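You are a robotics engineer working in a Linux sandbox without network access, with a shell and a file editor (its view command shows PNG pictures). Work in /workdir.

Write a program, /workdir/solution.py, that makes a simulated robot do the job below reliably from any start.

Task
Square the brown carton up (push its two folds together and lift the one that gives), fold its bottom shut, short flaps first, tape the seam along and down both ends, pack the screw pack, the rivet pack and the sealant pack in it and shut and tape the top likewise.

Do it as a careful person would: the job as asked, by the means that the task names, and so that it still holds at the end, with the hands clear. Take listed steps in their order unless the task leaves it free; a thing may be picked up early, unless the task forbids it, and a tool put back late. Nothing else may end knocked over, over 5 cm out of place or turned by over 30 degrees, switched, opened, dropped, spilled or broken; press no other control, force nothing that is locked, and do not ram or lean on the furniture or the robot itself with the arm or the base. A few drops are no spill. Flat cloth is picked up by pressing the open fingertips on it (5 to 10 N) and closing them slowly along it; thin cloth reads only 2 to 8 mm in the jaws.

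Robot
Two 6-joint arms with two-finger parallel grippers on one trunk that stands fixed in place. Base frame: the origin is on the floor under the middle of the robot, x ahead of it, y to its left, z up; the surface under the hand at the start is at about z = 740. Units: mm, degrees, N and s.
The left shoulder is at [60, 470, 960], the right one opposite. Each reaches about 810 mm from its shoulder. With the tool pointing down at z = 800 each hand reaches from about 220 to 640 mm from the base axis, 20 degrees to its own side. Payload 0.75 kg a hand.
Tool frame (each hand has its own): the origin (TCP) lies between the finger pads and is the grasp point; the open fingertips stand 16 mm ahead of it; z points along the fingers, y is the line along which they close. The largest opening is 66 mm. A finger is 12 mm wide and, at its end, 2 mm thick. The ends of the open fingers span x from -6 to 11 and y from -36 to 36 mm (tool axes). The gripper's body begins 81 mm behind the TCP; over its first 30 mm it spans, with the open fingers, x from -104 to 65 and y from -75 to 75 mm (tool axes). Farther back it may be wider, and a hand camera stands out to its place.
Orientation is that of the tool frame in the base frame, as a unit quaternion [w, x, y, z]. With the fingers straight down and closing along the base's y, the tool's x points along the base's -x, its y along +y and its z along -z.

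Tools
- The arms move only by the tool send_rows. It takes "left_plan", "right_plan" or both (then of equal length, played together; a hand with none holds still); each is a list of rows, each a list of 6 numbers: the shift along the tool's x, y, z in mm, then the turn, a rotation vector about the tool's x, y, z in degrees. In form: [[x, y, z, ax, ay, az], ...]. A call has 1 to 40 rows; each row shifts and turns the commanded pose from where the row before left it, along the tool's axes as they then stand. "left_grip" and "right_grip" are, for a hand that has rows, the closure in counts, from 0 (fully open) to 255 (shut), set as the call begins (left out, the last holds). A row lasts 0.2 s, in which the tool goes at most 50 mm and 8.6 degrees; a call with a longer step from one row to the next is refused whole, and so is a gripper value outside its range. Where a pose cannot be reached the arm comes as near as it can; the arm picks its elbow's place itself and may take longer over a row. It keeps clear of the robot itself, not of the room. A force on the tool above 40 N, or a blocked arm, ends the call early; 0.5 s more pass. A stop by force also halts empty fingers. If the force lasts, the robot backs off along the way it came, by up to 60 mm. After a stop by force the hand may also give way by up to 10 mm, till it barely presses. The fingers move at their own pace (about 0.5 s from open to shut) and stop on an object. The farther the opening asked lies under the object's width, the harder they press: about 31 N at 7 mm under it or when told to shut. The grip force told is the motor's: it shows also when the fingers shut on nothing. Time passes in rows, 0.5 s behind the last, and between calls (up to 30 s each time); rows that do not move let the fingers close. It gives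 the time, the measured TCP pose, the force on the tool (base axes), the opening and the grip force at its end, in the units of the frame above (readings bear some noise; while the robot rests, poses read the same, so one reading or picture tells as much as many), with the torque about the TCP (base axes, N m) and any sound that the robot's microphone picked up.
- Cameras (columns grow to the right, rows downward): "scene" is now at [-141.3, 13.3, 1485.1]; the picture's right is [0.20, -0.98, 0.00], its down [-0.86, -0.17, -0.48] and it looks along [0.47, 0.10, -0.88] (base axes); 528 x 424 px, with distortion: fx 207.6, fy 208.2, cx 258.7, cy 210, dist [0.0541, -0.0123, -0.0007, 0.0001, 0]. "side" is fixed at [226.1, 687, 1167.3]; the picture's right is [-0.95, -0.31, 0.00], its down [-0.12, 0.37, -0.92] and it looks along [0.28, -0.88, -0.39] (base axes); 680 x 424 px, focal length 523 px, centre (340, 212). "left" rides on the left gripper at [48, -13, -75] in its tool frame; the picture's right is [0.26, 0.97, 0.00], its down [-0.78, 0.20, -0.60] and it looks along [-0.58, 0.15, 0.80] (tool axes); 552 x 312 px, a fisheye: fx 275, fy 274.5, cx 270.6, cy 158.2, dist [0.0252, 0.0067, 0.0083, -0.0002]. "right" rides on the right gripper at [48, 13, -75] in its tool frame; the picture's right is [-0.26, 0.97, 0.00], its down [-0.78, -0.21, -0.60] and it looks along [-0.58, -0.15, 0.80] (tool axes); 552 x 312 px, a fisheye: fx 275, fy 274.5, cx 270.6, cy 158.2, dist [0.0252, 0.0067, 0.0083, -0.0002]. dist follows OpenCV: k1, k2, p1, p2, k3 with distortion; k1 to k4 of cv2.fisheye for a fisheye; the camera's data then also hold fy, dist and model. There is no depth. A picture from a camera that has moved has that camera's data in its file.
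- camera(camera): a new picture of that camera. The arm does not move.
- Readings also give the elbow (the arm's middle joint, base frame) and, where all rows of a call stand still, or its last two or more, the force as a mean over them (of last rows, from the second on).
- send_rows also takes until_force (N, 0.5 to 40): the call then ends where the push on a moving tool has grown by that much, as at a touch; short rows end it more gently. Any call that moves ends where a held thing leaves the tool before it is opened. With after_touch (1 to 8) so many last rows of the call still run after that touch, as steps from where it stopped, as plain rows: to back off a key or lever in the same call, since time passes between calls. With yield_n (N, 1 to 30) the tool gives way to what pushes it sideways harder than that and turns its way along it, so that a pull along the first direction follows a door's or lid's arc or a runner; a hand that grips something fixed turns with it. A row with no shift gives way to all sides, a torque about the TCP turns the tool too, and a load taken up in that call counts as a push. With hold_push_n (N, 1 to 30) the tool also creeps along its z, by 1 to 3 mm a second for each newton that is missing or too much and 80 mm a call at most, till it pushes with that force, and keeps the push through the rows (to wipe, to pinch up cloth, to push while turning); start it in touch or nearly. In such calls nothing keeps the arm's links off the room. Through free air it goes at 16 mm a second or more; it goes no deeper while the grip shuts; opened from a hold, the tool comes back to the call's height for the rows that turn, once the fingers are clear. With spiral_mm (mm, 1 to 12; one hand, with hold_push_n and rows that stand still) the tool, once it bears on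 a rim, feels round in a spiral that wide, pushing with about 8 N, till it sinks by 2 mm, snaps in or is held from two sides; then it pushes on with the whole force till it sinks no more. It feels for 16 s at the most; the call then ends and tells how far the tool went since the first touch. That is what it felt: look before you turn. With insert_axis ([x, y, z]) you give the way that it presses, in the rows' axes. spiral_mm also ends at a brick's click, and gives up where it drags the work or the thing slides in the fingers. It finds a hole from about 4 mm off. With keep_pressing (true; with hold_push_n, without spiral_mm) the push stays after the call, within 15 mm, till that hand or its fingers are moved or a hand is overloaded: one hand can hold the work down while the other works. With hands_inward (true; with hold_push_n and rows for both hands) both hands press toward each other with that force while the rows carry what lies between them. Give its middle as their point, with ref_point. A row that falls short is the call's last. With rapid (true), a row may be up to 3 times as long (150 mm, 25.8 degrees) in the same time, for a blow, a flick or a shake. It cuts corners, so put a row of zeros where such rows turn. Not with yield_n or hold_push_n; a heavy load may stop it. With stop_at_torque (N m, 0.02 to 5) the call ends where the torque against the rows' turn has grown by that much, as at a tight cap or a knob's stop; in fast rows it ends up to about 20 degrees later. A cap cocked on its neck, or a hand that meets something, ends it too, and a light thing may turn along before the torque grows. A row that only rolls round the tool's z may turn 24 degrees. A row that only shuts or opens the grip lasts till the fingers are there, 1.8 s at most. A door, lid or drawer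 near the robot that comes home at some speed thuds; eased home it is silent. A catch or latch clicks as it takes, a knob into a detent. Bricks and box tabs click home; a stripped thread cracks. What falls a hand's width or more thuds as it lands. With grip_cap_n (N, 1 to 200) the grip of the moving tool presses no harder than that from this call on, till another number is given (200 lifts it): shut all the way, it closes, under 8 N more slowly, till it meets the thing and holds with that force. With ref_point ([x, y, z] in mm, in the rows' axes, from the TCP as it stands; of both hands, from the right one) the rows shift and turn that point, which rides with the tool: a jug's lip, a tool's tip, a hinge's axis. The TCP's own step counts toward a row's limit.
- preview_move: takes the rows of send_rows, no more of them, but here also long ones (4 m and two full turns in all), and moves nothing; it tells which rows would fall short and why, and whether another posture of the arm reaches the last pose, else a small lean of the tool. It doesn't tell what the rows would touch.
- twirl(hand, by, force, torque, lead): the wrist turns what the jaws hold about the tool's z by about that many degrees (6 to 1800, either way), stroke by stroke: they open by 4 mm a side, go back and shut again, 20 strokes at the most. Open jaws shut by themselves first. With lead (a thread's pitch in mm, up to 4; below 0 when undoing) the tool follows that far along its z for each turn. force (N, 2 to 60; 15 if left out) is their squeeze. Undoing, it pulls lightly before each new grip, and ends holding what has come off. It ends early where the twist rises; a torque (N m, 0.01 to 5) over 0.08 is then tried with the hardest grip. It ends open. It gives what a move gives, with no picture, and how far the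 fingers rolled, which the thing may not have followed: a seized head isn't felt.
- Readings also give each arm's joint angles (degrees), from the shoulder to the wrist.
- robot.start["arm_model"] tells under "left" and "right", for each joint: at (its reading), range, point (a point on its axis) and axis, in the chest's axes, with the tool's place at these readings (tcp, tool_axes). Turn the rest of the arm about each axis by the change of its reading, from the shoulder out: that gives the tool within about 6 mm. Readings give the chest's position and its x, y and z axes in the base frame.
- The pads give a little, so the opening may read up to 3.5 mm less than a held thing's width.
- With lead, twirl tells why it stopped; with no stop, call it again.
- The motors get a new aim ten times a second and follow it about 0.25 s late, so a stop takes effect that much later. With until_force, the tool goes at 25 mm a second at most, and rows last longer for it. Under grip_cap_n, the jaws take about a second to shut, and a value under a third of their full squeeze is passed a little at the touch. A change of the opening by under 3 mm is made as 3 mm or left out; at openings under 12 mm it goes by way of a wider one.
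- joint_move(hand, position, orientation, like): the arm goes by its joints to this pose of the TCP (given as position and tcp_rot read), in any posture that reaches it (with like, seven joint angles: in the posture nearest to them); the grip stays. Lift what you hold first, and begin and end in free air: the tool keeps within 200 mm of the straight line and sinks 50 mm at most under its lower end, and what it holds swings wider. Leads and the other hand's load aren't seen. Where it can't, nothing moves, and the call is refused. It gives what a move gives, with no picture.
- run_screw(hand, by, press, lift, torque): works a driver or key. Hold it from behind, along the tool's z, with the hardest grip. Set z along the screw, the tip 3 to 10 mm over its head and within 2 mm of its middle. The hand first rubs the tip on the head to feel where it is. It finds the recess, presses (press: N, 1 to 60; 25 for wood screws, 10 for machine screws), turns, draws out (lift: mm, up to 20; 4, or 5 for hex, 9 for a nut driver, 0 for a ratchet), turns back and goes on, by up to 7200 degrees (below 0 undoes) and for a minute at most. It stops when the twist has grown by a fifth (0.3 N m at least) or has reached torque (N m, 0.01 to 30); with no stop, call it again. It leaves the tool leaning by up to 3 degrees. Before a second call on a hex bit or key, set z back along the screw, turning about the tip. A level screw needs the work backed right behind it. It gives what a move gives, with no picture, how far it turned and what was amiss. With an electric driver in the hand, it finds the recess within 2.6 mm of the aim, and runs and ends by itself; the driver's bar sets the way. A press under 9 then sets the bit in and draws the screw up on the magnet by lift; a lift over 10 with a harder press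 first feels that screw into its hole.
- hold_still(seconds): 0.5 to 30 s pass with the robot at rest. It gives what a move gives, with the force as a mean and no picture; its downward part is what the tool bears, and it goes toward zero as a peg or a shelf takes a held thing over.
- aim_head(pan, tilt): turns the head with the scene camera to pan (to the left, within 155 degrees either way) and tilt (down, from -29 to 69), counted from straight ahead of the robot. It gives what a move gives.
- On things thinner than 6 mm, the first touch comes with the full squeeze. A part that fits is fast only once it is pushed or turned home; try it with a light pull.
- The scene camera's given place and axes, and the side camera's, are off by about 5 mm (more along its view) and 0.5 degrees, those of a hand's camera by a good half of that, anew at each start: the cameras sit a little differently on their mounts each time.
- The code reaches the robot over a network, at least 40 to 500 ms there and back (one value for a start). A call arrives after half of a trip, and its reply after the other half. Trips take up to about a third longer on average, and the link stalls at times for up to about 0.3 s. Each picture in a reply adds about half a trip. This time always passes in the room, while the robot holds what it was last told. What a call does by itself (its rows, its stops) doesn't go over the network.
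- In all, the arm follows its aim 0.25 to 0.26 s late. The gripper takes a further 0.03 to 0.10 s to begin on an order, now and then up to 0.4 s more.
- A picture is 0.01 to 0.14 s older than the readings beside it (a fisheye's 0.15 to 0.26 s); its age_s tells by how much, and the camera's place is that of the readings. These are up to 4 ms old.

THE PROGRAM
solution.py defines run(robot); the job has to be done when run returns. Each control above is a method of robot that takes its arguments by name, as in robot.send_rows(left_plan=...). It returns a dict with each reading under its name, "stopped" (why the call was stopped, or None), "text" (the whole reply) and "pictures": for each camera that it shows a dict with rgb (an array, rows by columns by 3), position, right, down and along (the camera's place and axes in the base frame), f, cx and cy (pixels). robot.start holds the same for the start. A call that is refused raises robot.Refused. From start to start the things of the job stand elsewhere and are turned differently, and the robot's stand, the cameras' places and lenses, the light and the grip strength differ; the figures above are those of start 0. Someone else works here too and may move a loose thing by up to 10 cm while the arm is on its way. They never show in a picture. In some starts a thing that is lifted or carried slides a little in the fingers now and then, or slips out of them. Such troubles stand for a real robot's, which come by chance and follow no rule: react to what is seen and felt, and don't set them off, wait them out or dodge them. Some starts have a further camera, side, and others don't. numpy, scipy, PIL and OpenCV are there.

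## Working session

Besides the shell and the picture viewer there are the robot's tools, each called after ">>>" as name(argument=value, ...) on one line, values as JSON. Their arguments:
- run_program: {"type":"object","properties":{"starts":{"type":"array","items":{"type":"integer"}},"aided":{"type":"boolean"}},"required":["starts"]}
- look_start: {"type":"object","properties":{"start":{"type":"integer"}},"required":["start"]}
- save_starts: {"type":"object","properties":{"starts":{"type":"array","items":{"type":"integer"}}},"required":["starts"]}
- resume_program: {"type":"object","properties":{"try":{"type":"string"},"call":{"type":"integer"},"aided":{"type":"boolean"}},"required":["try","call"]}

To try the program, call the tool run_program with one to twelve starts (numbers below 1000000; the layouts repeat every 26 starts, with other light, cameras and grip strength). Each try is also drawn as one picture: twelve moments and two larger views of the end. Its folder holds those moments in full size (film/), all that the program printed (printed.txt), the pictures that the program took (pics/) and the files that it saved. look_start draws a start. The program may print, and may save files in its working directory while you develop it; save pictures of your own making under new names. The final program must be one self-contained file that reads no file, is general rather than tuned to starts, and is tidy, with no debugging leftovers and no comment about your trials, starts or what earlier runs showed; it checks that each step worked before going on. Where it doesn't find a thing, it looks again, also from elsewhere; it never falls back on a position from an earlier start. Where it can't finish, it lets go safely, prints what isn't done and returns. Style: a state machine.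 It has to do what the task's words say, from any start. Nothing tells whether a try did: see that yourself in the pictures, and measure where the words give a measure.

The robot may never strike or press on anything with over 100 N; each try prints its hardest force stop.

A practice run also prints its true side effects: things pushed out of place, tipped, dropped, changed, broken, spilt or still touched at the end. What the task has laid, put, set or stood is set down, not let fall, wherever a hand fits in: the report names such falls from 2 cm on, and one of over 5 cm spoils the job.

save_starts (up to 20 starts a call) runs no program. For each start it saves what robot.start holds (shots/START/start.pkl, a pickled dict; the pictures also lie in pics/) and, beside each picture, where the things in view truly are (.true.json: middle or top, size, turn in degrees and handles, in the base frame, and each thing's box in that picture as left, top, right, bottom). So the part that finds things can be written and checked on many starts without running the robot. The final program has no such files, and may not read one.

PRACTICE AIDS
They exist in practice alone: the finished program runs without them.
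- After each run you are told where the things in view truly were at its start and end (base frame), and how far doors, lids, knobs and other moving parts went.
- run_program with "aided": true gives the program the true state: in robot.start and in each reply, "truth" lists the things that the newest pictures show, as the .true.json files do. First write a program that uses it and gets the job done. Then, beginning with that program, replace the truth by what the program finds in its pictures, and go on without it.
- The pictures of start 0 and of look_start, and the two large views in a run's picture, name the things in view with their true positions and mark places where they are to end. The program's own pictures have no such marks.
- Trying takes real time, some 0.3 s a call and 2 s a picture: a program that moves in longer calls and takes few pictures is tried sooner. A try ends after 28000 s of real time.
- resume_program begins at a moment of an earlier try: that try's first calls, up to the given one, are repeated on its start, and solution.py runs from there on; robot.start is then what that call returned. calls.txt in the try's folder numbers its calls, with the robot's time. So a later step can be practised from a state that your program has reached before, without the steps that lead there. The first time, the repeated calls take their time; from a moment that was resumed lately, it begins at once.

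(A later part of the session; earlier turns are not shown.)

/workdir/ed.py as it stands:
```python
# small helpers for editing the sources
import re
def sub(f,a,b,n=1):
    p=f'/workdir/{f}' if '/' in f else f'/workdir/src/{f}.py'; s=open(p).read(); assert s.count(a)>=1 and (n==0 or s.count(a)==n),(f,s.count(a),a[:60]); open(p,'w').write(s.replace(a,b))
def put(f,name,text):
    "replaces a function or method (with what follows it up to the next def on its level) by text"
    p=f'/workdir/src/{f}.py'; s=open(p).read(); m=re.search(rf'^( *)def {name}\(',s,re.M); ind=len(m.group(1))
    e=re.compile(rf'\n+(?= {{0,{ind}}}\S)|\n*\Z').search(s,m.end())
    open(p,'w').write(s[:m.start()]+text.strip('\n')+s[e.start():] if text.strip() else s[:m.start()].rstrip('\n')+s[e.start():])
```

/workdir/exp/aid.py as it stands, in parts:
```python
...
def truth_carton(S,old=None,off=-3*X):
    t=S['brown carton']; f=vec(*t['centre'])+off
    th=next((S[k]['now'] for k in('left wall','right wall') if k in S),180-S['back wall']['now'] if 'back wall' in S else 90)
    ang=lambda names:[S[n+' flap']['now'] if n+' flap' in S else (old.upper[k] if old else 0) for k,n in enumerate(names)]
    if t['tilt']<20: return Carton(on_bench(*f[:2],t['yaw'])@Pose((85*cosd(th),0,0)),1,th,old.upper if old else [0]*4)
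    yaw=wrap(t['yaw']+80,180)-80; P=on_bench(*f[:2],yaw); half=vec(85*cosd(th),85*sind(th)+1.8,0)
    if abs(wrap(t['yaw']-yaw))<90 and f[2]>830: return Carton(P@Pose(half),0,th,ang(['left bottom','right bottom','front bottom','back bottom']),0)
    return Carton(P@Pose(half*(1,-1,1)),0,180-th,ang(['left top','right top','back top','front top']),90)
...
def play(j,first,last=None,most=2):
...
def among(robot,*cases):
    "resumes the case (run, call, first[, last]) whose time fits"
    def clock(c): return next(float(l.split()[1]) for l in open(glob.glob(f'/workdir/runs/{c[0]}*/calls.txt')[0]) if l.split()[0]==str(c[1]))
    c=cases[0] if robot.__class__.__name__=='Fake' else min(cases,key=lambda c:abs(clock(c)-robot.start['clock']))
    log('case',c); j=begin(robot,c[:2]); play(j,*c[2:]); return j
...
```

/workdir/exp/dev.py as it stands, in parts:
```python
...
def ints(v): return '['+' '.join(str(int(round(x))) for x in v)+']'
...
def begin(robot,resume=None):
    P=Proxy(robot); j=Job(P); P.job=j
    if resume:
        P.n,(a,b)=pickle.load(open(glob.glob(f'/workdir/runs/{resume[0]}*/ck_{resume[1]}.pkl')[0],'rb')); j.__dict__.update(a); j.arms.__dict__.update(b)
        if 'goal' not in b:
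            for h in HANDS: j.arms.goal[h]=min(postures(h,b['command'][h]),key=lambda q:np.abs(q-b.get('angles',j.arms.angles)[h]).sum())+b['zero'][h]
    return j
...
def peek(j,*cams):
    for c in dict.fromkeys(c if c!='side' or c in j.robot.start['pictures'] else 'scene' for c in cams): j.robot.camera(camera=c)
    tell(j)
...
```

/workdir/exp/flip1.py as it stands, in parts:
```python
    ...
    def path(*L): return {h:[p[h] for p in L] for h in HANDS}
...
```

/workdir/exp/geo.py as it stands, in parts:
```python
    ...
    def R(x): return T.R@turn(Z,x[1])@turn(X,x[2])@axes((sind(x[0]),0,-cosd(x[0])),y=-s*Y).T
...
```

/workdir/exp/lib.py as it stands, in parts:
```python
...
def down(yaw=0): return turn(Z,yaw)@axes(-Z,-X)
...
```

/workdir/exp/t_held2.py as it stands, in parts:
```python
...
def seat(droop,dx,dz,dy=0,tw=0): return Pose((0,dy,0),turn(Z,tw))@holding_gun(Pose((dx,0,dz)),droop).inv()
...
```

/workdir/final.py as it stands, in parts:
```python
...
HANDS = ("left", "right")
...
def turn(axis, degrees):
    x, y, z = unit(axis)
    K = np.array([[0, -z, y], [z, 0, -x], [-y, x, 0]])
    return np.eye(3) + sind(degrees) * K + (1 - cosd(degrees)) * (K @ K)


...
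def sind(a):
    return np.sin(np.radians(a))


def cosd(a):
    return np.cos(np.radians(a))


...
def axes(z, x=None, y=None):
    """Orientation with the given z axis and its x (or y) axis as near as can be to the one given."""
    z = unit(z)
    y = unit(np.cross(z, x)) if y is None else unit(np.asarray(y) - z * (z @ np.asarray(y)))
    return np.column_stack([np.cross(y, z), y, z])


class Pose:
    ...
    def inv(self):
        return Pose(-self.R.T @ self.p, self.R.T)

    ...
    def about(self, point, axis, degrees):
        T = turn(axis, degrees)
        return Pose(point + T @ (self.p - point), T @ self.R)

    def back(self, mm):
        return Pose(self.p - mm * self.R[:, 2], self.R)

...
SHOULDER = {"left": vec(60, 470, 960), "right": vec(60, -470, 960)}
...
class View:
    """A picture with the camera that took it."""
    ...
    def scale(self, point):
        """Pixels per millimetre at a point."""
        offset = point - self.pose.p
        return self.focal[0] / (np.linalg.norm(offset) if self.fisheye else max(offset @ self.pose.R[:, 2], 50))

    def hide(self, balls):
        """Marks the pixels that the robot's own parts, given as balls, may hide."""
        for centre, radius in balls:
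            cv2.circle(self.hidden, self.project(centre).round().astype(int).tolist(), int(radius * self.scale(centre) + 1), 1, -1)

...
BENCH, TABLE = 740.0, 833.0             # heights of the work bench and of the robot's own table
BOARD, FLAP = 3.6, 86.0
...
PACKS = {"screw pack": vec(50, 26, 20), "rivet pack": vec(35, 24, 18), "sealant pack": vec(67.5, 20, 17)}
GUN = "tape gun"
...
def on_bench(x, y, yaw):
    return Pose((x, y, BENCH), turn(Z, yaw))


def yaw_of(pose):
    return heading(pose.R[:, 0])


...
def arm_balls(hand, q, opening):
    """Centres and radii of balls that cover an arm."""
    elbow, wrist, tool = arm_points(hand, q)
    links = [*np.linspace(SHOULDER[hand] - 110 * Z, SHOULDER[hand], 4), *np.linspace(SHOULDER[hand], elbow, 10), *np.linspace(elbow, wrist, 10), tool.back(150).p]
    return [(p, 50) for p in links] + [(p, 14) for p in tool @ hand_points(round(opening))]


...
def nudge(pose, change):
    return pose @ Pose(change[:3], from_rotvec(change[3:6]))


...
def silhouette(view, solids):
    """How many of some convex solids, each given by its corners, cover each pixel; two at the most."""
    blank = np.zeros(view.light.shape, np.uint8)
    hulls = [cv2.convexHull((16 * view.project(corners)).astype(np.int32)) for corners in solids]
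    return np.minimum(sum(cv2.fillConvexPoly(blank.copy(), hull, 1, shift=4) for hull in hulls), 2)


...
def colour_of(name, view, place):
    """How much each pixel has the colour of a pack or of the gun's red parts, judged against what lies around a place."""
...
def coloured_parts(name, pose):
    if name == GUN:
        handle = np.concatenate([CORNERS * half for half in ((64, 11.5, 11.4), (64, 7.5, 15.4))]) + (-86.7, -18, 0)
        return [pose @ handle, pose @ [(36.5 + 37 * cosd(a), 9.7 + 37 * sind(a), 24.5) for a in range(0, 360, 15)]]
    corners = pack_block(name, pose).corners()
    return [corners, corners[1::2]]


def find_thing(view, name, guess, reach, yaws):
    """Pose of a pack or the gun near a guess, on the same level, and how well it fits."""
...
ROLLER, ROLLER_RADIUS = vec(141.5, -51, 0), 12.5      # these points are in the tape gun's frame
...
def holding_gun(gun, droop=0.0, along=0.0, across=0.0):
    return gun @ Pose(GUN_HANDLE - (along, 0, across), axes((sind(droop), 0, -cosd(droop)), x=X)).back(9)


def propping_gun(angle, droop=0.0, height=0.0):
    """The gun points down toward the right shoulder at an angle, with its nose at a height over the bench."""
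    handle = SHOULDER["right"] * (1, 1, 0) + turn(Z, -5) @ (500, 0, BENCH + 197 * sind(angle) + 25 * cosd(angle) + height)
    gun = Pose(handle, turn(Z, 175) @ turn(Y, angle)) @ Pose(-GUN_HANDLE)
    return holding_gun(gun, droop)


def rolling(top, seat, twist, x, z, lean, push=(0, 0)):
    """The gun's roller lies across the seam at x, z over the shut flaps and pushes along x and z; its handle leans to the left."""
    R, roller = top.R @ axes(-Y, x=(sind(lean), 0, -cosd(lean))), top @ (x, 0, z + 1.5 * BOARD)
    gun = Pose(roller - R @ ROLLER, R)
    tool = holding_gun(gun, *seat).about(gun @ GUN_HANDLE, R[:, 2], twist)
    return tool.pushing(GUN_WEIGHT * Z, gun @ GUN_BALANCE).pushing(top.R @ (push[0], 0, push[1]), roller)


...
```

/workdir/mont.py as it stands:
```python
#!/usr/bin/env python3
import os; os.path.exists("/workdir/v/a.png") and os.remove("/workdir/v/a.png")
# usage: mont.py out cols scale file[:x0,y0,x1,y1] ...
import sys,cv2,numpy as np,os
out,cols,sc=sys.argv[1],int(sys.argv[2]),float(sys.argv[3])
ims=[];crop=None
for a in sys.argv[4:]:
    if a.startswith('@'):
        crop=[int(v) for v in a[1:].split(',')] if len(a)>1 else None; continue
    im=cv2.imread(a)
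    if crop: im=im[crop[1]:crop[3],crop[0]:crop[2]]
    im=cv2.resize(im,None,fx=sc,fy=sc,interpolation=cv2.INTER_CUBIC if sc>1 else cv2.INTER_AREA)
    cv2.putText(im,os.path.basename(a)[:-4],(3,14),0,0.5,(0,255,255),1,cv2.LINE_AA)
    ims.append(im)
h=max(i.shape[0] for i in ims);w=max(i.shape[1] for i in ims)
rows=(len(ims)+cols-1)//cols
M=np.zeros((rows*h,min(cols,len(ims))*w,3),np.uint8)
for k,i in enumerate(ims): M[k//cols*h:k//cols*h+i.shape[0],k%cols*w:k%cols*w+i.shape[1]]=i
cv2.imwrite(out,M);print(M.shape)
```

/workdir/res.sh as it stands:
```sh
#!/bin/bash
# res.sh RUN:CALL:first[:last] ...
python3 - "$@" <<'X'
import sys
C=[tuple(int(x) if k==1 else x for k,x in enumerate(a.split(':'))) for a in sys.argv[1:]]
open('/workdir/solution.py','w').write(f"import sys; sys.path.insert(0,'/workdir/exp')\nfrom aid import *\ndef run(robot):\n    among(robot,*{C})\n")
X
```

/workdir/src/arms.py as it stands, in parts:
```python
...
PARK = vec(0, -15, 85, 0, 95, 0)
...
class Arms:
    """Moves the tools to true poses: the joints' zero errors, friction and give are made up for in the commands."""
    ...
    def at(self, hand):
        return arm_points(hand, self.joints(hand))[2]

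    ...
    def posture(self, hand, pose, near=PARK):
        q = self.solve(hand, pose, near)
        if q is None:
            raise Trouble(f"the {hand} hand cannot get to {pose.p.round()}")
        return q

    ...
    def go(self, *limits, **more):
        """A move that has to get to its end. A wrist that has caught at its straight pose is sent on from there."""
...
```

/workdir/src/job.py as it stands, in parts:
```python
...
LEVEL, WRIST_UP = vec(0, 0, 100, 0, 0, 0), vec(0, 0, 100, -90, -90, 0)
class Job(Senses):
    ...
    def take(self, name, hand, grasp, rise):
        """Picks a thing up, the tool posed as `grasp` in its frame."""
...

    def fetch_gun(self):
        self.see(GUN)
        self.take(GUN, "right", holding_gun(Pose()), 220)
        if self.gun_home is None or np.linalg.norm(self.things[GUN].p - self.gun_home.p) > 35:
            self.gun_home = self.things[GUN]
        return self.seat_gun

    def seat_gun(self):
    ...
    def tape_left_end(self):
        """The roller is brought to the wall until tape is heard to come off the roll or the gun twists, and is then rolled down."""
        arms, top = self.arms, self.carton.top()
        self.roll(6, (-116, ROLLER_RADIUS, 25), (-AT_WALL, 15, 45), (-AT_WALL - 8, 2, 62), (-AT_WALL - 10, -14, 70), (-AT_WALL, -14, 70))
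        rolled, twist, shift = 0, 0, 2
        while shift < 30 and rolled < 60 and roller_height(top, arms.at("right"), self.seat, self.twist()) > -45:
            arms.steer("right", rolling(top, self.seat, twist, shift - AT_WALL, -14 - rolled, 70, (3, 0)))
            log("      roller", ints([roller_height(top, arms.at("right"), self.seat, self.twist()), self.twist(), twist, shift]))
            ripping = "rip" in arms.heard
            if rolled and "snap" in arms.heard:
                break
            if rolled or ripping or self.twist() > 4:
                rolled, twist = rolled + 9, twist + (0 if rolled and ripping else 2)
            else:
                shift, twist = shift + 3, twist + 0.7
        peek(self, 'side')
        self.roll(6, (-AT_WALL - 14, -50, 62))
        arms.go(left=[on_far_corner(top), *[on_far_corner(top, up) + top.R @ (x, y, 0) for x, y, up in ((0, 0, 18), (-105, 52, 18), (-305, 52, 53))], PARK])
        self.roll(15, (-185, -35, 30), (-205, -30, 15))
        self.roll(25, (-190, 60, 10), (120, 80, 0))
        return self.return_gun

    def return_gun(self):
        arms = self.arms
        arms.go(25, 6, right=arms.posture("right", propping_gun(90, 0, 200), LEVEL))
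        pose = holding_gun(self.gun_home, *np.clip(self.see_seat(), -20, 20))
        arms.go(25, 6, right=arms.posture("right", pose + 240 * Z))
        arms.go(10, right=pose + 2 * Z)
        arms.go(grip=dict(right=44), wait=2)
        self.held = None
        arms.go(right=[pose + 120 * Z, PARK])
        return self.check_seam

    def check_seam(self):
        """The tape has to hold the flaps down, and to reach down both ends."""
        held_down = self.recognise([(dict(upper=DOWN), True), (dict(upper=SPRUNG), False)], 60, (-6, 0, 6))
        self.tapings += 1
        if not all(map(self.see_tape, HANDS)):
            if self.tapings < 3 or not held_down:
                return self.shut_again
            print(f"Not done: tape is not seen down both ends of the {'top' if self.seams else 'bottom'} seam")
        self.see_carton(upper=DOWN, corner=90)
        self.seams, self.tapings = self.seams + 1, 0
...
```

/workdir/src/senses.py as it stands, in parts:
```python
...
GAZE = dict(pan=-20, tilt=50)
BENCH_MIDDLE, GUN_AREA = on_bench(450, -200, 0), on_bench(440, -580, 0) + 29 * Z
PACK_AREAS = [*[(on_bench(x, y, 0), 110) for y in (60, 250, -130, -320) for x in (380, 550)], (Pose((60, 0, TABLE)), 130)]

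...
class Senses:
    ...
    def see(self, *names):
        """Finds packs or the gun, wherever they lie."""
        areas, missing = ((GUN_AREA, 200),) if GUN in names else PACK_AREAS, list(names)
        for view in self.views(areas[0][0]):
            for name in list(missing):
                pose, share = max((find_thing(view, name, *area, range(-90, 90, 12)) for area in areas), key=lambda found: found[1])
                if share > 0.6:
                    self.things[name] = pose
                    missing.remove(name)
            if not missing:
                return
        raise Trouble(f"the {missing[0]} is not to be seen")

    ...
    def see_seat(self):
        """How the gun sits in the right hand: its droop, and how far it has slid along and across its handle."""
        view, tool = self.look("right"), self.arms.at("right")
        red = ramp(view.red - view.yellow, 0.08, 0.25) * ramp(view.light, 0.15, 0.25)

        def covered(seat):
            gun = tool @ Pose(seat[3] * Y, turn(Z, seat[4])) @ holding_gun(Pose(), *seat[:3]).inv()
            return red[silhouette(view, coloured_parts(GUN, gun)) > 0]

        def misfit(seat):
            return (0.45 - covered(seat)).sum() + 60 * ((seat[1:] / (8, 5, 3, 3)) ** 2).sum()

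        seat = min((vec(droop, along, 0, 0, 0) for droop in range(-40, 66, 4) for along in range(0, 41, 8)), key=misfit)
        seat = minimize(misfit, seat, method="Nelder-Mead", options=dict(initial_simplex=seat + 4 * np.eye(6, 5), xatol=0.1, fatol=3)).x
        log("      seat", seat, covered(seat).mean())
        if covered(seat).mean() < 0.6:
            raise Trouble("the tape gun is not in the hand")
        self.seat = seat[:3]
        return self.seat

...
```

View /workdir/v/a.png

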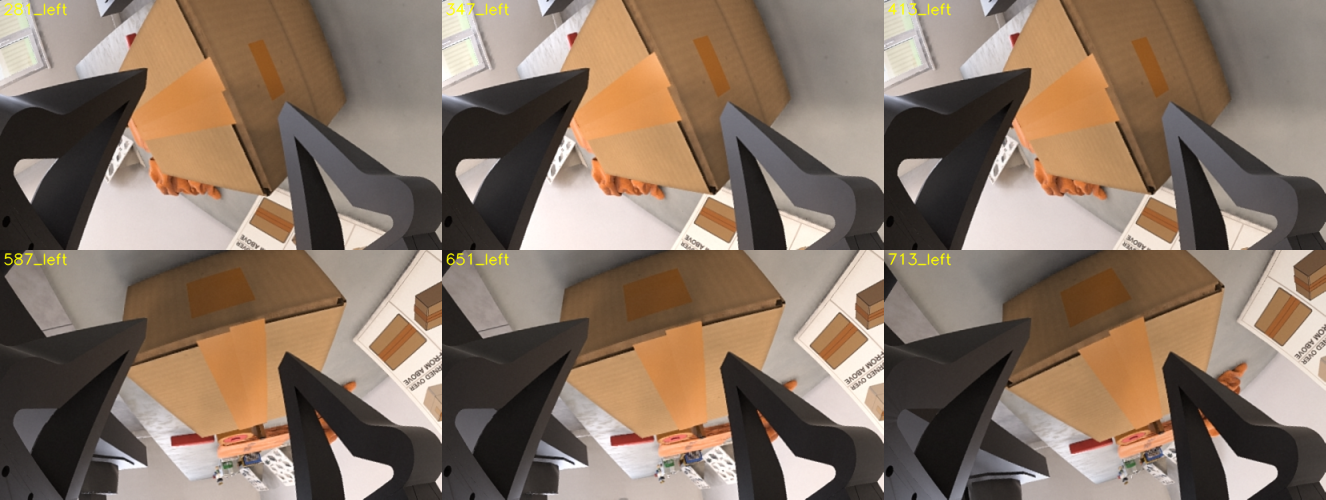

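```bash
cd /workdir && head -2 runs/103_start242/calls.txt | cut -c1-200; awk '$1>=196 && $1<=232' runs/103_start242/calls.txt | cut -c1-60 | awk '{printf "%s %s %s; ", $1,$2,substr($3,1,4)}'; echo; sed -n '/^def colour_of/,/^def find_carton/p' src/fit.py; ls shots | wc -l; ls exp
```

```text
1 1.1 s aim_head
2 4.2 s send_rows
196 436.4 s; 197 437.9 s; 198 439.1 s; 199 439.2 s; 200 440.6 s; 201 441.8 s; 202 443.9 s; 203 447.6 s; 204 448.7 s; 205 448.9 s; 206 455.8 s; 207 460.9 s; 208 463.1 s; 209 464.3 s; 210 464.4 s; 211 468.1 s; 212 469.8 s; 213 470.7 s; 214 472.0 s; 215 473.2 s; 216 474.5 s; 217 483.2 s; 218 487.9 s; 219 491.4 s; 220 494.0 s; 221 498.1 s; 222 506.6 s; 223 507.5 s; 224 508.3 s; 225 509.2 s; 226 510.1 s; 227 510.9 s; 228 512.4 s; 229 520.3 s; 230 523.6 s; 231 527.8 s; 232 530.5 s; 
def colour_of(name, view, place):
    """How much each pixel has the colour of a pack or of the gun's red parts, judged against what lies around a place."""
    def around(image, percent):
        return np.percentile(np.r_[0, (values := view.ground_map(image * (1 - view.hidden), place, (160, 160), 5))[values != 0]], percent)

    if name == GUN:
        return ramp(view.red - view.yellow, 0.3, 0.6)
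    if name == "rivet pack":
        return ramp(view.yellow - 1.5 * view.red, 0.15, 0.5) * ramp(view.red, -0.05, 0.05)
    if name == "screw pack":
        return ramp(around(view.brown, 50) - view.brown, 0.12, 0.35) * ramp(view.light, 0.15, 0.3)
    white = view.light * (np.abs(view.brown) < 0.22)
    dim, bright = around(white, (50, 98))
    return ramp(white, 0.8 * dim + 0.2 * bright, 0.45 * dim + 0.55 * bright + 1e-3)


def coloured_parts(name, pose):
    if name == GUN:
        handle = np.concatenate([CORNERS * half for half in ((64, 11.5, 11.4), (64, 7.5, 15.4))]) + (-86.7, -18, 0)
        return [pose @ handle, pose @ [(36.5 + 37 * cosd(a), 9.7 + 37 * sind(a), 24.5) for a in range(0, 360, 15)]]
    corners = pack_block(name, pose).corners()
    return [corners, corners[1::2]]


def find_thing(view, name, guess, reach, yaws):
    """Pose of a pack or the gun near a guess, on the same level, and how well it fits."""
    level = lambda x, y, yaw: Pose((x, y, guess.p[2]), turn(Z, yaw))
    fit = Fit(view, colour_of(name, view, guess), lambda *numbers: coloured_parts(name, level(*numbers)))
    numbers = vec(*guess.p[:2], yaw_of(guess))
    for far in (reach, 20) if reach else ():
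        numbers = fit.search([(*numbers[:2], yaw_of(guess) + yaw) for yaw in yaws], far)
    numbers, share = fit.refine(numbers, vec(20, 20, 10))
    return level(*numbers), share


def find_carton(view, guess, reach, yaws=(0,), corners=(0,)):
32
__pycache__
aid.py
arms_old.py
cal.pkl
calfit.py
calmodel.py
calmodel2.py
carry1.py
colstat.py
dev.py
evalcarton.py
evalclose.py
evalcrease.py
evaltape.py
feas.py
feas2.py
fing.py
flip1.py
fold1.py
fold2.py
fold3.py
fold4.py
fold5.py
geo.py
gunlib.py
lib.py
packreach.py
rect.py
region.py
shirt.py
sq_test.py
standup.py
stiff.py
stiff2.py
t_cal.py
t_carton.py
t_held.py
t_held2.py
t_things.py
t_track.py
tape1.py
tape2.py
```

```bash
cd /workdir && cat > exp/evalsee.py <<'E'
# candidates of the pack search: share, and colour inside / around
import sys; sys.path.insert(0,'/workdir/exp')
from dev import *
def load(f):
    p=json.load(open(f[:-4]+'.json')); p['rgb']=cv2.imread(f)[:,:,::-1].copy(); return View(p)
def stats(view,name,pose,place):
    c=colour_of(name,view,place); cover=silhouette(view,coloured_parts(name,pose))>0
    d=cv2.distanceTransform((~cover).astype(np.uint8),cv2.DIST_L2,3); ring=(d>1.5)&(d<25*view.scale(pose.p))
    return c[cover].mean(), c[ring].mean()
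if __name__=='__main__':
  for f in sys.argv[1:]:
    view=load(f); print(f)
    for area in PACK_AREAS:
        pose,share=find_thing(view,'sealant pack',*area,range(-90,90,12))
        if share>0.45: print('  ',ints(area[0].p),ints([*pose.p,yaw_of(pose)]),round(share,2),ints(100*np.array(stats(view,'sealant pack',pose,area[0]))))
E
python3 exp/evalsee.py runs/103_start240/pics/170_scene.png $(ls runs/103_start242/pics/*_scene.png | sed -n '6,7p'); cat exp/t_things.py | head -30
```

```text
runs/103_start240/pics/170_scene.png
   [550 60 740] [574 -23 740 83] 0.77 [51 0]
   [550 -130 740] [574 -23 740 83] 0.72 [48 0]
   [380 -320 740] [370 -321 740 -88] 0.52 [60 29]
   [550 -320 740] [727 -327 740 -92] 0.76 [65 17]
runs/103_start242/pics/082_scene.png
   [380 60 740] [516 67 740 -20] 0.89 [66 0]
   [550 60 740] [516 68 740 -20] 0.87 [62 0]
   [550 250 740] [683 135 740 -92] 0.53 [72 16]
   [550 -130 740] [675 -44 740 87] 0.54 [76 17]
runs/103_start242/pics/104_scene.png
   [380 60 740] [515 68 740 -20] 0.87 [67 0]
   [550 60 740] [515 68 740 -20] 0.87 [61 0]
   [550 250 740] [683 136 740 -92] 0.53 [71 15]
   [550 -130 740] [675 -44 740 87] 0.54 [76 17]
import sys,json,time; sys.path.insert(0,'/workdir/exp')
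from aid import *
class R: pass
for n in sorted(map(int,os.listdir('/workdir/shots'))):
    r=R(); r.start=pickle.load(open(f'/workdir/shots/{n}/start.pkl','rb')); a=Arms(r); v=View(r.start['pictures']['scene'])
    for h in HANDS: v.hide(arm_balls(h,a.joints(h),66))
    T=json.load(open(f'/workdir/shots/{n}/pics/000_scene.true.json')); T={t['name'].replace('red ',''):t for t in (T['things'] if isinstance(T,dict) else T)}
    o=f'{n:3d}'; t0=time.time()
    for name in (*PACKS,GUN):
        P,s=find_thing(v,name,on_bench(440,-580,0)+29*Z,220,range(-40,41,10)) if name==GUN else find_thing(v,name,on_bench(430,100,0),220,range(0,180,15))
        t=T.get(name); e=ints([*(P.p-t['centre'])[:2],wrap(yaw_of(P)-t['yaw']-90*(name!=GUN),180)]) if t else '?'
        o+=f' {e:>14} {s:.2f}'
    print(o,f'{time.time()-t0:.1f}s')
```

```bash
cd /workdir && cat > solution.py <<'E'
import sys; sys.path.insert(0,'/workdir/exp')
from aid import *
def run(robot):
    j=begin(robot); peek(j,'scene','side'); S=j.robot.seen; t=S['red tape gun']
    top=truth_carton(S,off=0*X).top()+1.5*BOARD*Z; c,h=top.inv()@t['centre'],top.inv()@t['handles'][0]
    lean=np.degrees(np.arctan2((c-h)[0],(h-c)[2])-np.arctan2(17.5,94)); R=axes(-Y,x=(sind(lean),0,-cosd(lean)))
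    T=top.inv()@j.arms.at('right')
    print('roller',ints(c+R@ROLLER),'lean %.0f tool %.0f'%(lean,np.degrees(np.arctan2(T.R[0,0],-T.R[2,0]))),j.arms.width,robot.start['right_grasp_force'],j.arms.force['right'],j.arms.heard)
E
```

```text
(no output)
```

>>> resume_program(try="103_start242", call=223, aided=true)

```text
start 242: the program ran to its end; ended at 508 s after 1 calls; force stops 0; side effects: parcel back bottom is still touched; parcel gun is still touched; parcel screws is still touched; parcel rivets is still touched; parcel sealant is still touched; picture: runs/104_start242/film.png
truly, at the start (base frame, mm): brown carton middle [357.0, -176.0, 742.0], turned -82.0 degrees; screw pack middle [309.0, 74.0, 760.0], turned 51.0 degrees; brown carton inside top [313.0, -182.0, 828.0], turned -82.0 degrees; rivet pack middle [396.0, 177.0, 758.0], turned -101.0 degrees; sealant pack middle [517.0, 77.0, 757.0], turned 70.0 degrees; brown carton left bottom flap middle [263.0, -154.0, 749.0], turned to 0.0 degrees (shut 90.0, open 0.0); brown carton left wall middle [352.0, -141.0, 749.0], turned to 2.0 degrees (shut 90.0, open 0.0); brown carton front bottom flap middle [264.0, -189.0, 742.0], turned to 0.0 degrees (shut 90.0, open 0.0); brown carton left top flap middle [441.0, -128.0, 749.0], turned to 0.0 degrees (shut 90.0, open 0.0); brown carton front top flap middle [450.0, -162.0, 742.0], turned to 0.0 degrees (shut 90.0, open 0.0); brown carton back bottom flap middle [288.0, -357.0, 752.0], turned to 0.0 degrees (shut 90.0, open 0.0); brown carton back wall middle [381.0, -344.0, 752.0], turned to 178.0 degrees (shut 90.0, open 0.0); brown carton back top flap middle [474.0, -330.0, 752.0], turned to 0.0 degrees (shut 90.0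, open 0.0)
truly, at the end (base frame, mm): brown carton middle [310.0, -196.0, 876.0], turned -73.0 degrees; screw pack middle [78.0, -92.0, 853.0], turned 90.0 degrees; brown carton inside top [392.0, -170.0, 921.0], turned -73.0 degrees; rivet pack middle [80.0, -3.0, 851.0], turned -90.0 degrees; sealant pack middle [77.0, 85.0, 850.0], turned 89.0 degrees; brown carton left bottom flap middle [369.0, -98.0, 923.0], turned to 90.0 degrees (shut 90.0, open 0.0); red tape gun middle [317.0, 63.0, 1011.0], turned -74.0 degrees; brown carton left wall middle [357.0, -56.0, 876.0], turned to 88.3 degrees (shut 90.0, open 0.0); brown carton back bottom flap middle [435.0, -162.0, 927.0], turned to 90.3 degrees (shut 90.0, open 0.0); brown carton back wall middle [477.0, -149.0, 876.0], turned to 91.7 degrees (shut 90.0, open 0.0); brown carton front bottom flap middle [351.0, -183.0, 927.0], turned to 90.3 degrees (shut 90.0, open 0.0); brown carton left top flap middle [357.0, -56.0, 786.0], turned to -0.1 degrees (shut 90.0, open 0.0); brown carton back top flap middle [474.0, -149.0, 783.0], turned to 3.3 degrees (shut 90.0, open 0.0); brown carton front top flap middle [309.0, -196.0, 783.0], turned to -1.3 degrees (shut 90.0, open 0.0); carton leaflet middle [752.0, 0.0, 873.0], turned -93.0 degrees
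truly, parts that move: brown carton left bottom flap turns from 90 (shut) to 0 (open) degrees: 0 at the start, 0 to 107.3 on the way, 90 at the end; brown carton left wall turns from 90 (shut) to 0 (open) degrees: 2 at the start, 2 to 90.4 on the way, 88.3 at the end; brown carton front bottom flap turns from 90 (shut) to 0 (open) degrees: 0 at the start, -3.5 to 90.3 on the way, 90.3 at the end; brown carton left top flap turns from 90 (shut) to 0 (open) degrees: 0 at the start, -0.1 to 0 on the way, -0.1 at the end; brown carton front top flap turns from 90 (shut) to 0 (open) degrees: 0 at the start, -1.5 to 2.6 on the way, -1.3 at the end; brown carton back bottom flap turns from 90 (shut) to 0 (open) degrees: 0 at the start, -7.4 to 90.3 on the way, 90.3 at the end; brown carton back wall turns from 90 (shut) to 0 (open) degrees: 178 at the start, 89.6 to 178 on the way, 91.7 at the end; brown carton back top flap turns from 90 (shut) to 0 (open) degrees: 0 at the start, -1.1 to 3.4 on the way, 3.3 at the end
roller [-137 -4 -19] lean 67 tool 68 {'left': 29.6, 'right': 22.4} 20.2 [-0.4 12.8 -5.6]
```

```bash
cd /workdir && python3 - <<'E'
from ed import *
sub('job','''        """The roller is brought to the wall until tape is heard to come off the roll or the gun twists, and is then rolled down."""''',
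'''        """Presses the roller on the wall until tape is heard to come off the roll, and then rolls it down.

        The hand follows the gun's twist, or else the roller would sink before the tape sticks."""''')
sub('job','''            if rolled or ripping or self.twist() > 4:
                rolled, twist = rolled + 9, twist + (0 if rolled and ripping else 2)
            else:
                shift, twist = shift + 3, twist + 0.7
''','''            if rolled or ripping or twist > 12:
                rolled, twist = rolled + 9, twist + (0 if rolled and ripping else 2)
            elif self.twist() > twist - 1:
                twist += 2
            else:
                shift += 3
''')
sub('job','while shift < 30 and','while shift < 27 and')
E
cat > exp/evalsee2.py <<'E'
from evalsee import *
from multiprocessing import Pool
def one(f):
    d=pickle.load(open(f,'rb')); view=View(d['pic']); view.pose=nudge(view.pose,d['state']['scene_error'])
    view.hide(b for h in HANDS for b in arm_balls(h,d['q'][h],d['w'][h])); out=[]
    for name in (*PACKS,GUN):
        t=d['truth'].get(name if name!=GUN else 'red tape gun')
        if not t: continue
        for area in (PACK_AREAS if name!=GUN else ((GUN_AREA,200),)):
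            if name not in('sealant pack',GUN) and np.linalg.norm(area[0].p-t['centre'])>160: continue
            pose,share=find_thing(view,name,*area,range(-90,90,12))
            if share>0.5: out.append((name,np.linalg.norm((pose.p-t['centre'])[:2])<18,share,stats(view,name,pose,area[0])[1]))
    return out
F=[]
for r in sorted(glob.glob('/workdir/runs/09[67]_start*')):
    c=[int(l.split()[2]) for l in open(r+'/log.txt') if 'after survey' in l or 'after clear_bench' in l]
    F+=[f for k in (c[0],c[-2]) for f in glob.glob(f'{r}/p{k+1:03d}_scene.pkl')]
R=sum(Pool(4).map(one,F),[]); print(len(F))
for name in (*PACKS,GUN):
    for ok in (True,False):
        a=np.array([r[2:] for r in R if r[:2]==(name,ok)])
        if len(a): print(name,ok,len(a),'share',ints(100*np.percentile(a[:,0],(0,5,50,100))),'ring',ints(100*np.percentile(a[:,1],(0,5,50,95,100))))
E
cd exp && time python3 evalsee2.py
```

```text
48
screw pack True 70 share [52 98 100 100] ring [0 0 0 0 7]
rivet pack True 67 share [87 90 100 100] ring [0 0 0 0 0]
sealant pack True 97 share [69 72 86 98] ring [0 0 0 4 10]
sealant pack False 67 share [51 51 55 72] ring [7 14 19 46 51]
tape gun True 35 share [95 95 98 100] ring [0 0 0 0 0]
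real	0m55.464s
user	1m46.742s
sys	0m0.557s
```

```bash
cd /workdir && python3 - <<'E'
from ed import *
sub('fit','''def find_carton(''','''def spill(view, name, pose):
    """How far a thing's colour goes on around it, as it does where a part of something larger has been mistaken for it."""
    away = cv2.distanceTransform((silhouette(view, coloured_parts(name, pose)) == 0).astype(np.uint8), cv2.DIST_L2, 3)
    return np.r_[0, colour_of(name, view, pose)[(away > 1.5) & (away < 25 * view.scale(pose.p))]].mean()


def find_carton(''')
sub('senses','''                pose, share = max((find_thing(view, name, *area, range(-90, 90, 12)) for area in areas), key=lambda found: found[1])
                if share > 0.6:
''','''                found = [find_thing(view, name, *area, range(-90, 90, 12)) for area in areas]
                pose, fit = max(((pose, share - 1.5 * spill(view, name, pose)) for pose, share in found), key=lambda entry: entry[1])
                if fit > 0.55:
''')
E
grep -ho "\[gun [-0-9]* [-0-9]* [0-9]* y[-0-9]* t[0-9]*\]" -r runs/0[6-9]*/log.txt -H | sed 's/runs.//; s/.log.txt:/ /; s/[][]//g' | awk '$5<830 && ($5!=769 && $5!=768 || substr($6,2)+0>30 || substr($6,2)+0<-30 || substr($7,2)+0>5)' | sort -u | awk '{k=$1; if(c[k]++<2) print}' | head -20; for r in runs/09[4-7]_start*; do grep -B3 "^!! dev.Trouble" $r/log.txt | grep -q "seat_gun\|tape_right_end\|tape_seam\|tape_left_end\|return_gun" && echo "$r: $(grep -B1 '^!! dev.Trouble' $r/log.txt | grep -A1 'seat_gun\|tape_\|return_gun' | head -2 | tr '\n' ' ' | cut -c1-150)"; done
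```

```text
085_start31 gun 494 -593 794 y67 t90
094_start48 gun 364 -467 769 y-39 t0
095_start48 gun 414 -455 772 y-10 t9
095_start48 gun 414 -455 772 y-11 t8
096_start27 gun 610 -642 790 y56 t19
097_start31 gun 475 -416 827 y105 t90
runs/095_start27:    376, in tape_seam 18, in check !! dev.Trouble: no tape has come off the roll 
runs/095_start51:    376, in tape_seam 18, in check !! dev.Trouble: no tape has come off the roll 
runs/096_start220:    376, in tape_seam 89, in posture !! dev.Trouble: the left hand cannot get to [496. -27. 972.] 
runs/096_start27:    379, in tape_seam 18, in check !! dev.Trouble: no tape has come off the roll 
runs/097_start31:    369, in tape_right_end 18, in check !! dev.Trouble: the tape gun has met something on its way 
```

```bash
cd /workdir && python3 - <<'E'
import cv2,glob,numpy as np
ims=[]
for r in ('085_start31','096_start27','095_start27','095_start51','094_start48','095_start48'):
    f=sorted(glob.glob(f'/workdir/runs/{r}/p*_scene.png'))[-1]; im=cv2.imread(f)[110:300,150:450]; im=cv2.resize(im,None,fx=1.5,fy=1.5); cv2.putText(im,r,(3,14),0,0.5,(0,255,255),1); ims.append(im)
cv2.imwrite('v/a.png',np.vstack([np.hstack(ims[:3]),np.hstack(ims[3:])]))
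E
for r in runs/0[89]*_start*; do awk -v r=$(basename $r) '/^-- /{s=$2} /held thing left/&&(s!~/fold|square|stand|clear_bench|pack|tip|upright|shut/){print r,s,$1,$3,$4,$5}' $r/log.txt 2>/dev/null; done | head -30; grep -c "^-- seat_gun" runs/0[89]*_start*/log.txt | awk -F: '{n+=$2} END{print n,"carries"}'
```

```text
085_start28 recover #178 L[336 -45 982]
085_start28 recover #179 L[362 6 1025]
085_start28 recover #182 R[496 -237 977]
085_start31 tape #239 R[489 -508 1137]
086_start28 seat_gun #248 R[472 -586 1006]
096_start27 recover #450 R[535 -528 1030]
097_start40 fetch_gun #227 R[387 -685 900]
097_start40 fetch_gun #264 R[363 -709 885]
80 carries
```

View /workdir/v/a.png

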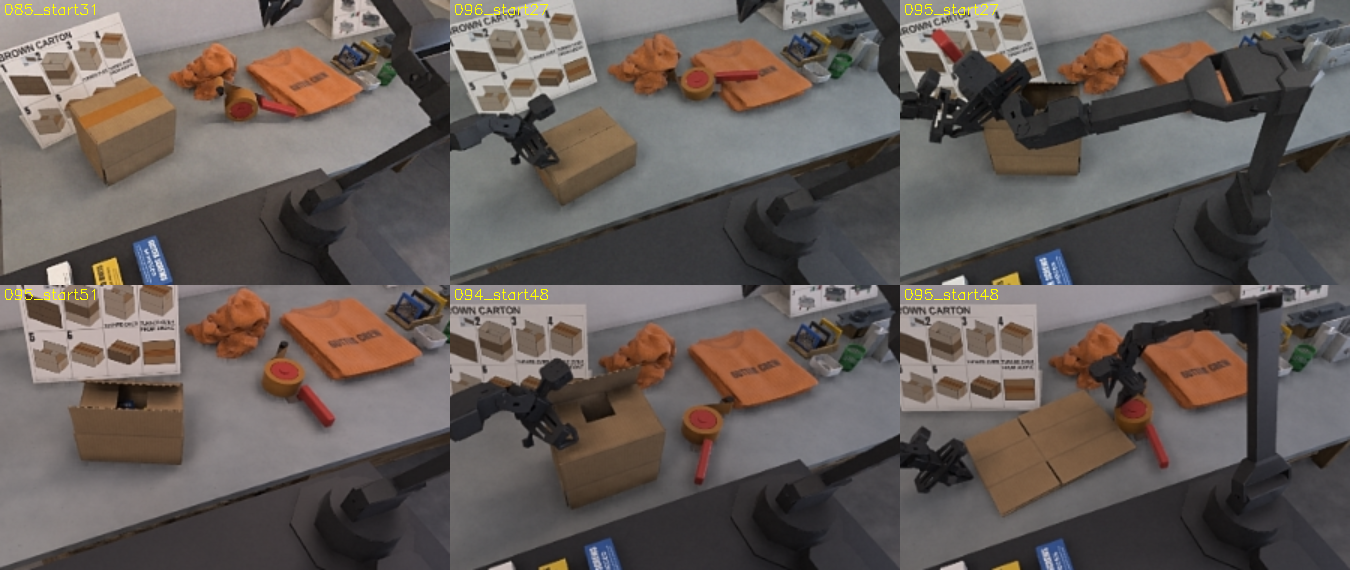

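```bash
cd /workdir && python3 - <<'E'
from ed import *
sub('senses','for along in range(0, 41, 8))','for along in range(0, 105, 8))')
E
cat > exp/evalseat.py <<'E'
import sys; sys.path.insert(0,'/workdir/exp')
from dev import *
import dev
out=[]; dev.log=lambda *a: out.append(a)
class J(Senses):
    def __init__(s,f):
        d=s.d=pickle.load(open(f,'rb')); s.arms=s
    def at(s,h): return s.d['at'][h]
    def look(s,c):
        v=View(s.d['pic']); v.pose=s.at(c)@s.d['state']['mount'][c]; return v
def one(f):
    try: J(f).see_seat()
    except Trouble: pass
    return f[-29:-10],ints(out[-1][1]),round(float(out[-1][2]),2)
if __name__=='__main__':
    for f in sys.argv[1:]: print(*one(f))
E
grep -n "seat \|== .* after \(seat_gun\|tape_right_end\|tape_seam\)" runs/097_start31/log.txt runs/096_start27/log.txt | cut -c6-110 | awk -F/ '{a[$1]=a[$1] "\n" $0} END{for(k in a){n=split(a[k],b,"\n"); for(i=n-4;i<=n;i++) print b[i]}}'; A=$(ls runs/097_start31/p59[0-9]_right.pkl runs/097_start31/p60[0-9]_right.pkl runs/096_start27/p44[0-9]_right.pkl 2>/dev/null); python3 exp/evalseat.py $A; ./mont.py v/a.png 3 0.9 $(ls runs/097_start31/p58[5-9]_right.png) $(echo $A | sed 's/pkl/png/g')
```

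```text
097_start31/log.txt:618:      seat [51.6 -3.5  6.3 -2.4 -0.1] 0.9596331
097_start31/log.txt:623:      seat [-4.5  0.9  1.5 -1.9  1.3] 0.9042355
097_start31/log.txt:625:== checkpoint 589 after seat_gun
097_start31/log.txt:631:== checkpoint 593 after tape_right_end
097_start31/log.txt:640:      seat [-17.2  26.8  -9.9  -3.9   2.3] 0.88633543
096_start27/log.txt:445:      seat [-1.3  2.1  0.5  0.2  0.4] 0.92636514
096_start27/log.txt:447:== checkpoint 425 after seat_gun
096_start27/log.txt:453:== checkpoint 430 after tape_right_end
096_start27/log.txt:464:== checkpoint 440 after tape_seam
096_start27/log.txt:473:      seat [-22.6  22.9 -17.6  -0.6   5.4] 0.67004776
ns/096_start27/p449 [-23 23 -18 -1 5] 0.67
ns/097_start31/p602 [-17 27 -10 -4 2] 0.89
(281, 1491, 3)
```

View /workdir/v/a.png

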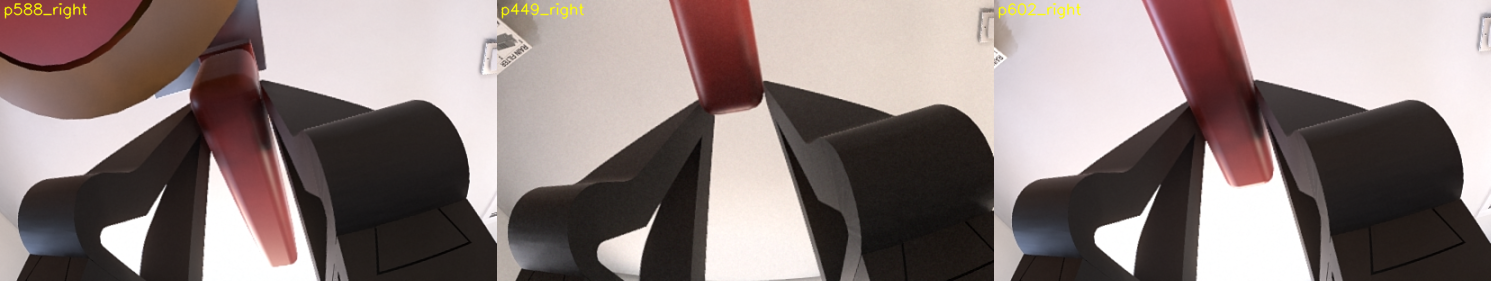

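```bash
cd /workdir && python3 - <<'E'
from ed import *
sub('senses','60 * ((seat[1:] / (8, 5, 3, 3)) ** 2).sum()','60 * np.minimum((seat[1:] / (8, 5, 3, 3)) ** 2, (9, 99, 99, 99)).sum()')
sub('senses','''        areas, missing = ((GUN_AREA, 200),) if GUN in names else PACK_AREAS, list(names)
''','''        areas, yaws, missing = GUN_AREAS if GUN in names else PACK_AREAS, range(-90, 270 if GUN in names else 90, 12), list(names)
''')
sub('senses','find_thing(view, name, *area, range(-90, 90, 12))','find_thing(view, name, *area, yaws)')
sub('senses','BENCH_MIDDLE, GUN_AREA = on_bench(450, -200, 0), on_bench(440, -580, 0) + 29 * Z\n','BENCH_MIDDLE = on_bench(450, -200, 0)\nGUN_AREAS = [(on_bench(440, y, 0) + 29 * Z, 200) for y in (-580, -380)]\n')
sub('flaps','''def rolling(''','''def laying_gun(angle, along):
    """The gun, held near the end of its handle, is raised by an angle about its nose, which rests on the bench."""
    lying = Pose(SHOULDER["right"] * (1, 1, 0) + turn(Z, -8) @ (415, 0, BENCH + 29), turn(Z, 172))
    return holding_gun(lying.about(lying @ (154, 0, -27), lying.R[:, 1], angle), angle / 2, along)


def rolling(''')
put('job','return_gun','''
    def return_gun(self):
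        """Puts the gun back. If it has slid far along its handle, it would fall when turned level, and is first laid down and taken anew."""
        arms = self.arms
        arms.go(25, 6, right=arms.posture("right", propping_gun(90, 0, 200), LEVEL))
        along = self.see_seat()[1]
        if along > 35:
            way = [laying_gun(75, along) + 30 * Z, *[laying_gun(angle, along) for angle in range(75, -1, -15)]]
        else:
            way = [holding_gun(self.gun_home, *np.clip(self.seat, -20, (20, 35, 20))) + up * Z for up in (240, 2)]
        arms.go(25, 6, right=arms.posture("right", way[0]))
        arms.go(10, right=way[1:]); peek(self, 'side')
        arms.go(grip=dict(right=44), wait=2)
        self.held = None
        arms.go(right=[way[-1] + 120 * Z, PARK])
        if along > 35:
            self.fetch_gun()
            self.return_gun()
        return self.check_seam
''')
put('job','fetch_gun','''
    def fetch_gun(self):
        self.see(GUN)
        self.gun_home = self.gun_home or self.things[GUN]
        self.take(GUN, "right", holding_gun(Pose()), 220)
        return self.seat_gun
''')
E
python3 exp/evalseat.py runs/097_start31/p602_right.pkl runs/096_start27/p449_right.pkl
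cat > /tmp/t.py <<'E'
import sys; sys.path.insert(0,'/workdir/exp')
from evalseat import *
from multiprocessing import Pool
F=[]
for r in sorted(glob.glob('/workdir/runs/097_start*')):
    n=0
    for l in open(r+'/log.txt'):
        if l[0]=='#': n=int(l[1:].split()[0])
        if l.strip().startswith('seat ['): F+=[(f,np.array(l.split('[')[1].split(']')[0].split(),float)) for f in glob.glob(f'{r}/p{n+2:03d}_right.pkl')]
R=Pool(4).map(one,[f for f,_ in F]); print(len(R))
for (f,old),r in zip(F,R):
    if np.abs(np.array(r[1][1:-1].split(),float)-old).max()>2.5: print(r,old)
class R: pass
r=R(); r.start=pickle.load(open('/workdir/shots/0/start.pkl','rb')); a=Arms(r)
for al in (36,70,105): print([ints(a.posture('right',p)) for p in (laying_gun(75,al)+30*Z,laying_gun(45,al),laying_gun(0,al))])
print(ints(a.posture('right',propping_gun(90,0,200),LEVEL)))
E
python3 /tmp/t.py
```

```text
ns/097_start31/p602 [-9 81 -3 -2 0] 0.94
ns/096_start27/p449 [28 110 2 1 -1] 0.96
48
('ns/097_start31/p602', '[-9 81 -3 -2 0]', 0.94) [-17.2  26.8  -9.9  -3.9   2.3]
['[-2 -34 138 -6 39 9]', '[-5 1 117 -2 39 4]', '[-6 42 82 0 56 2]']
['[-2 -34 132 -5 45 8]', '[-5 3 110 -2 45 4]', '[-6 48 70 0 62 2]']
['[-3 -33 124 -4 51 7]', '[-5 6 101 -1 51 3]', '[-6 56 54 0 70 2]']
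[-5 -8 123 0 -25 0]
```

```bash
cd /workdir && ./res.sh 097_start31:206:fetch_gun:check_seam && ./dry.py 2>&1 | tail -1 && cat > solution.py <<'E'
import sys; sys.path.insert(0,'/workdir/exp')
from aid import *
def run(robot):
    if robot.start['clock']>1: return among(robot,('097_start31',593,'recover','recover'),('096_start27',440,'recover','recover')) and None
    play(begin(robot),'survey',most=3)
E
rm -rf src_bak15; cp -r src src_bak15
```

```text
dry ok, time 137
```

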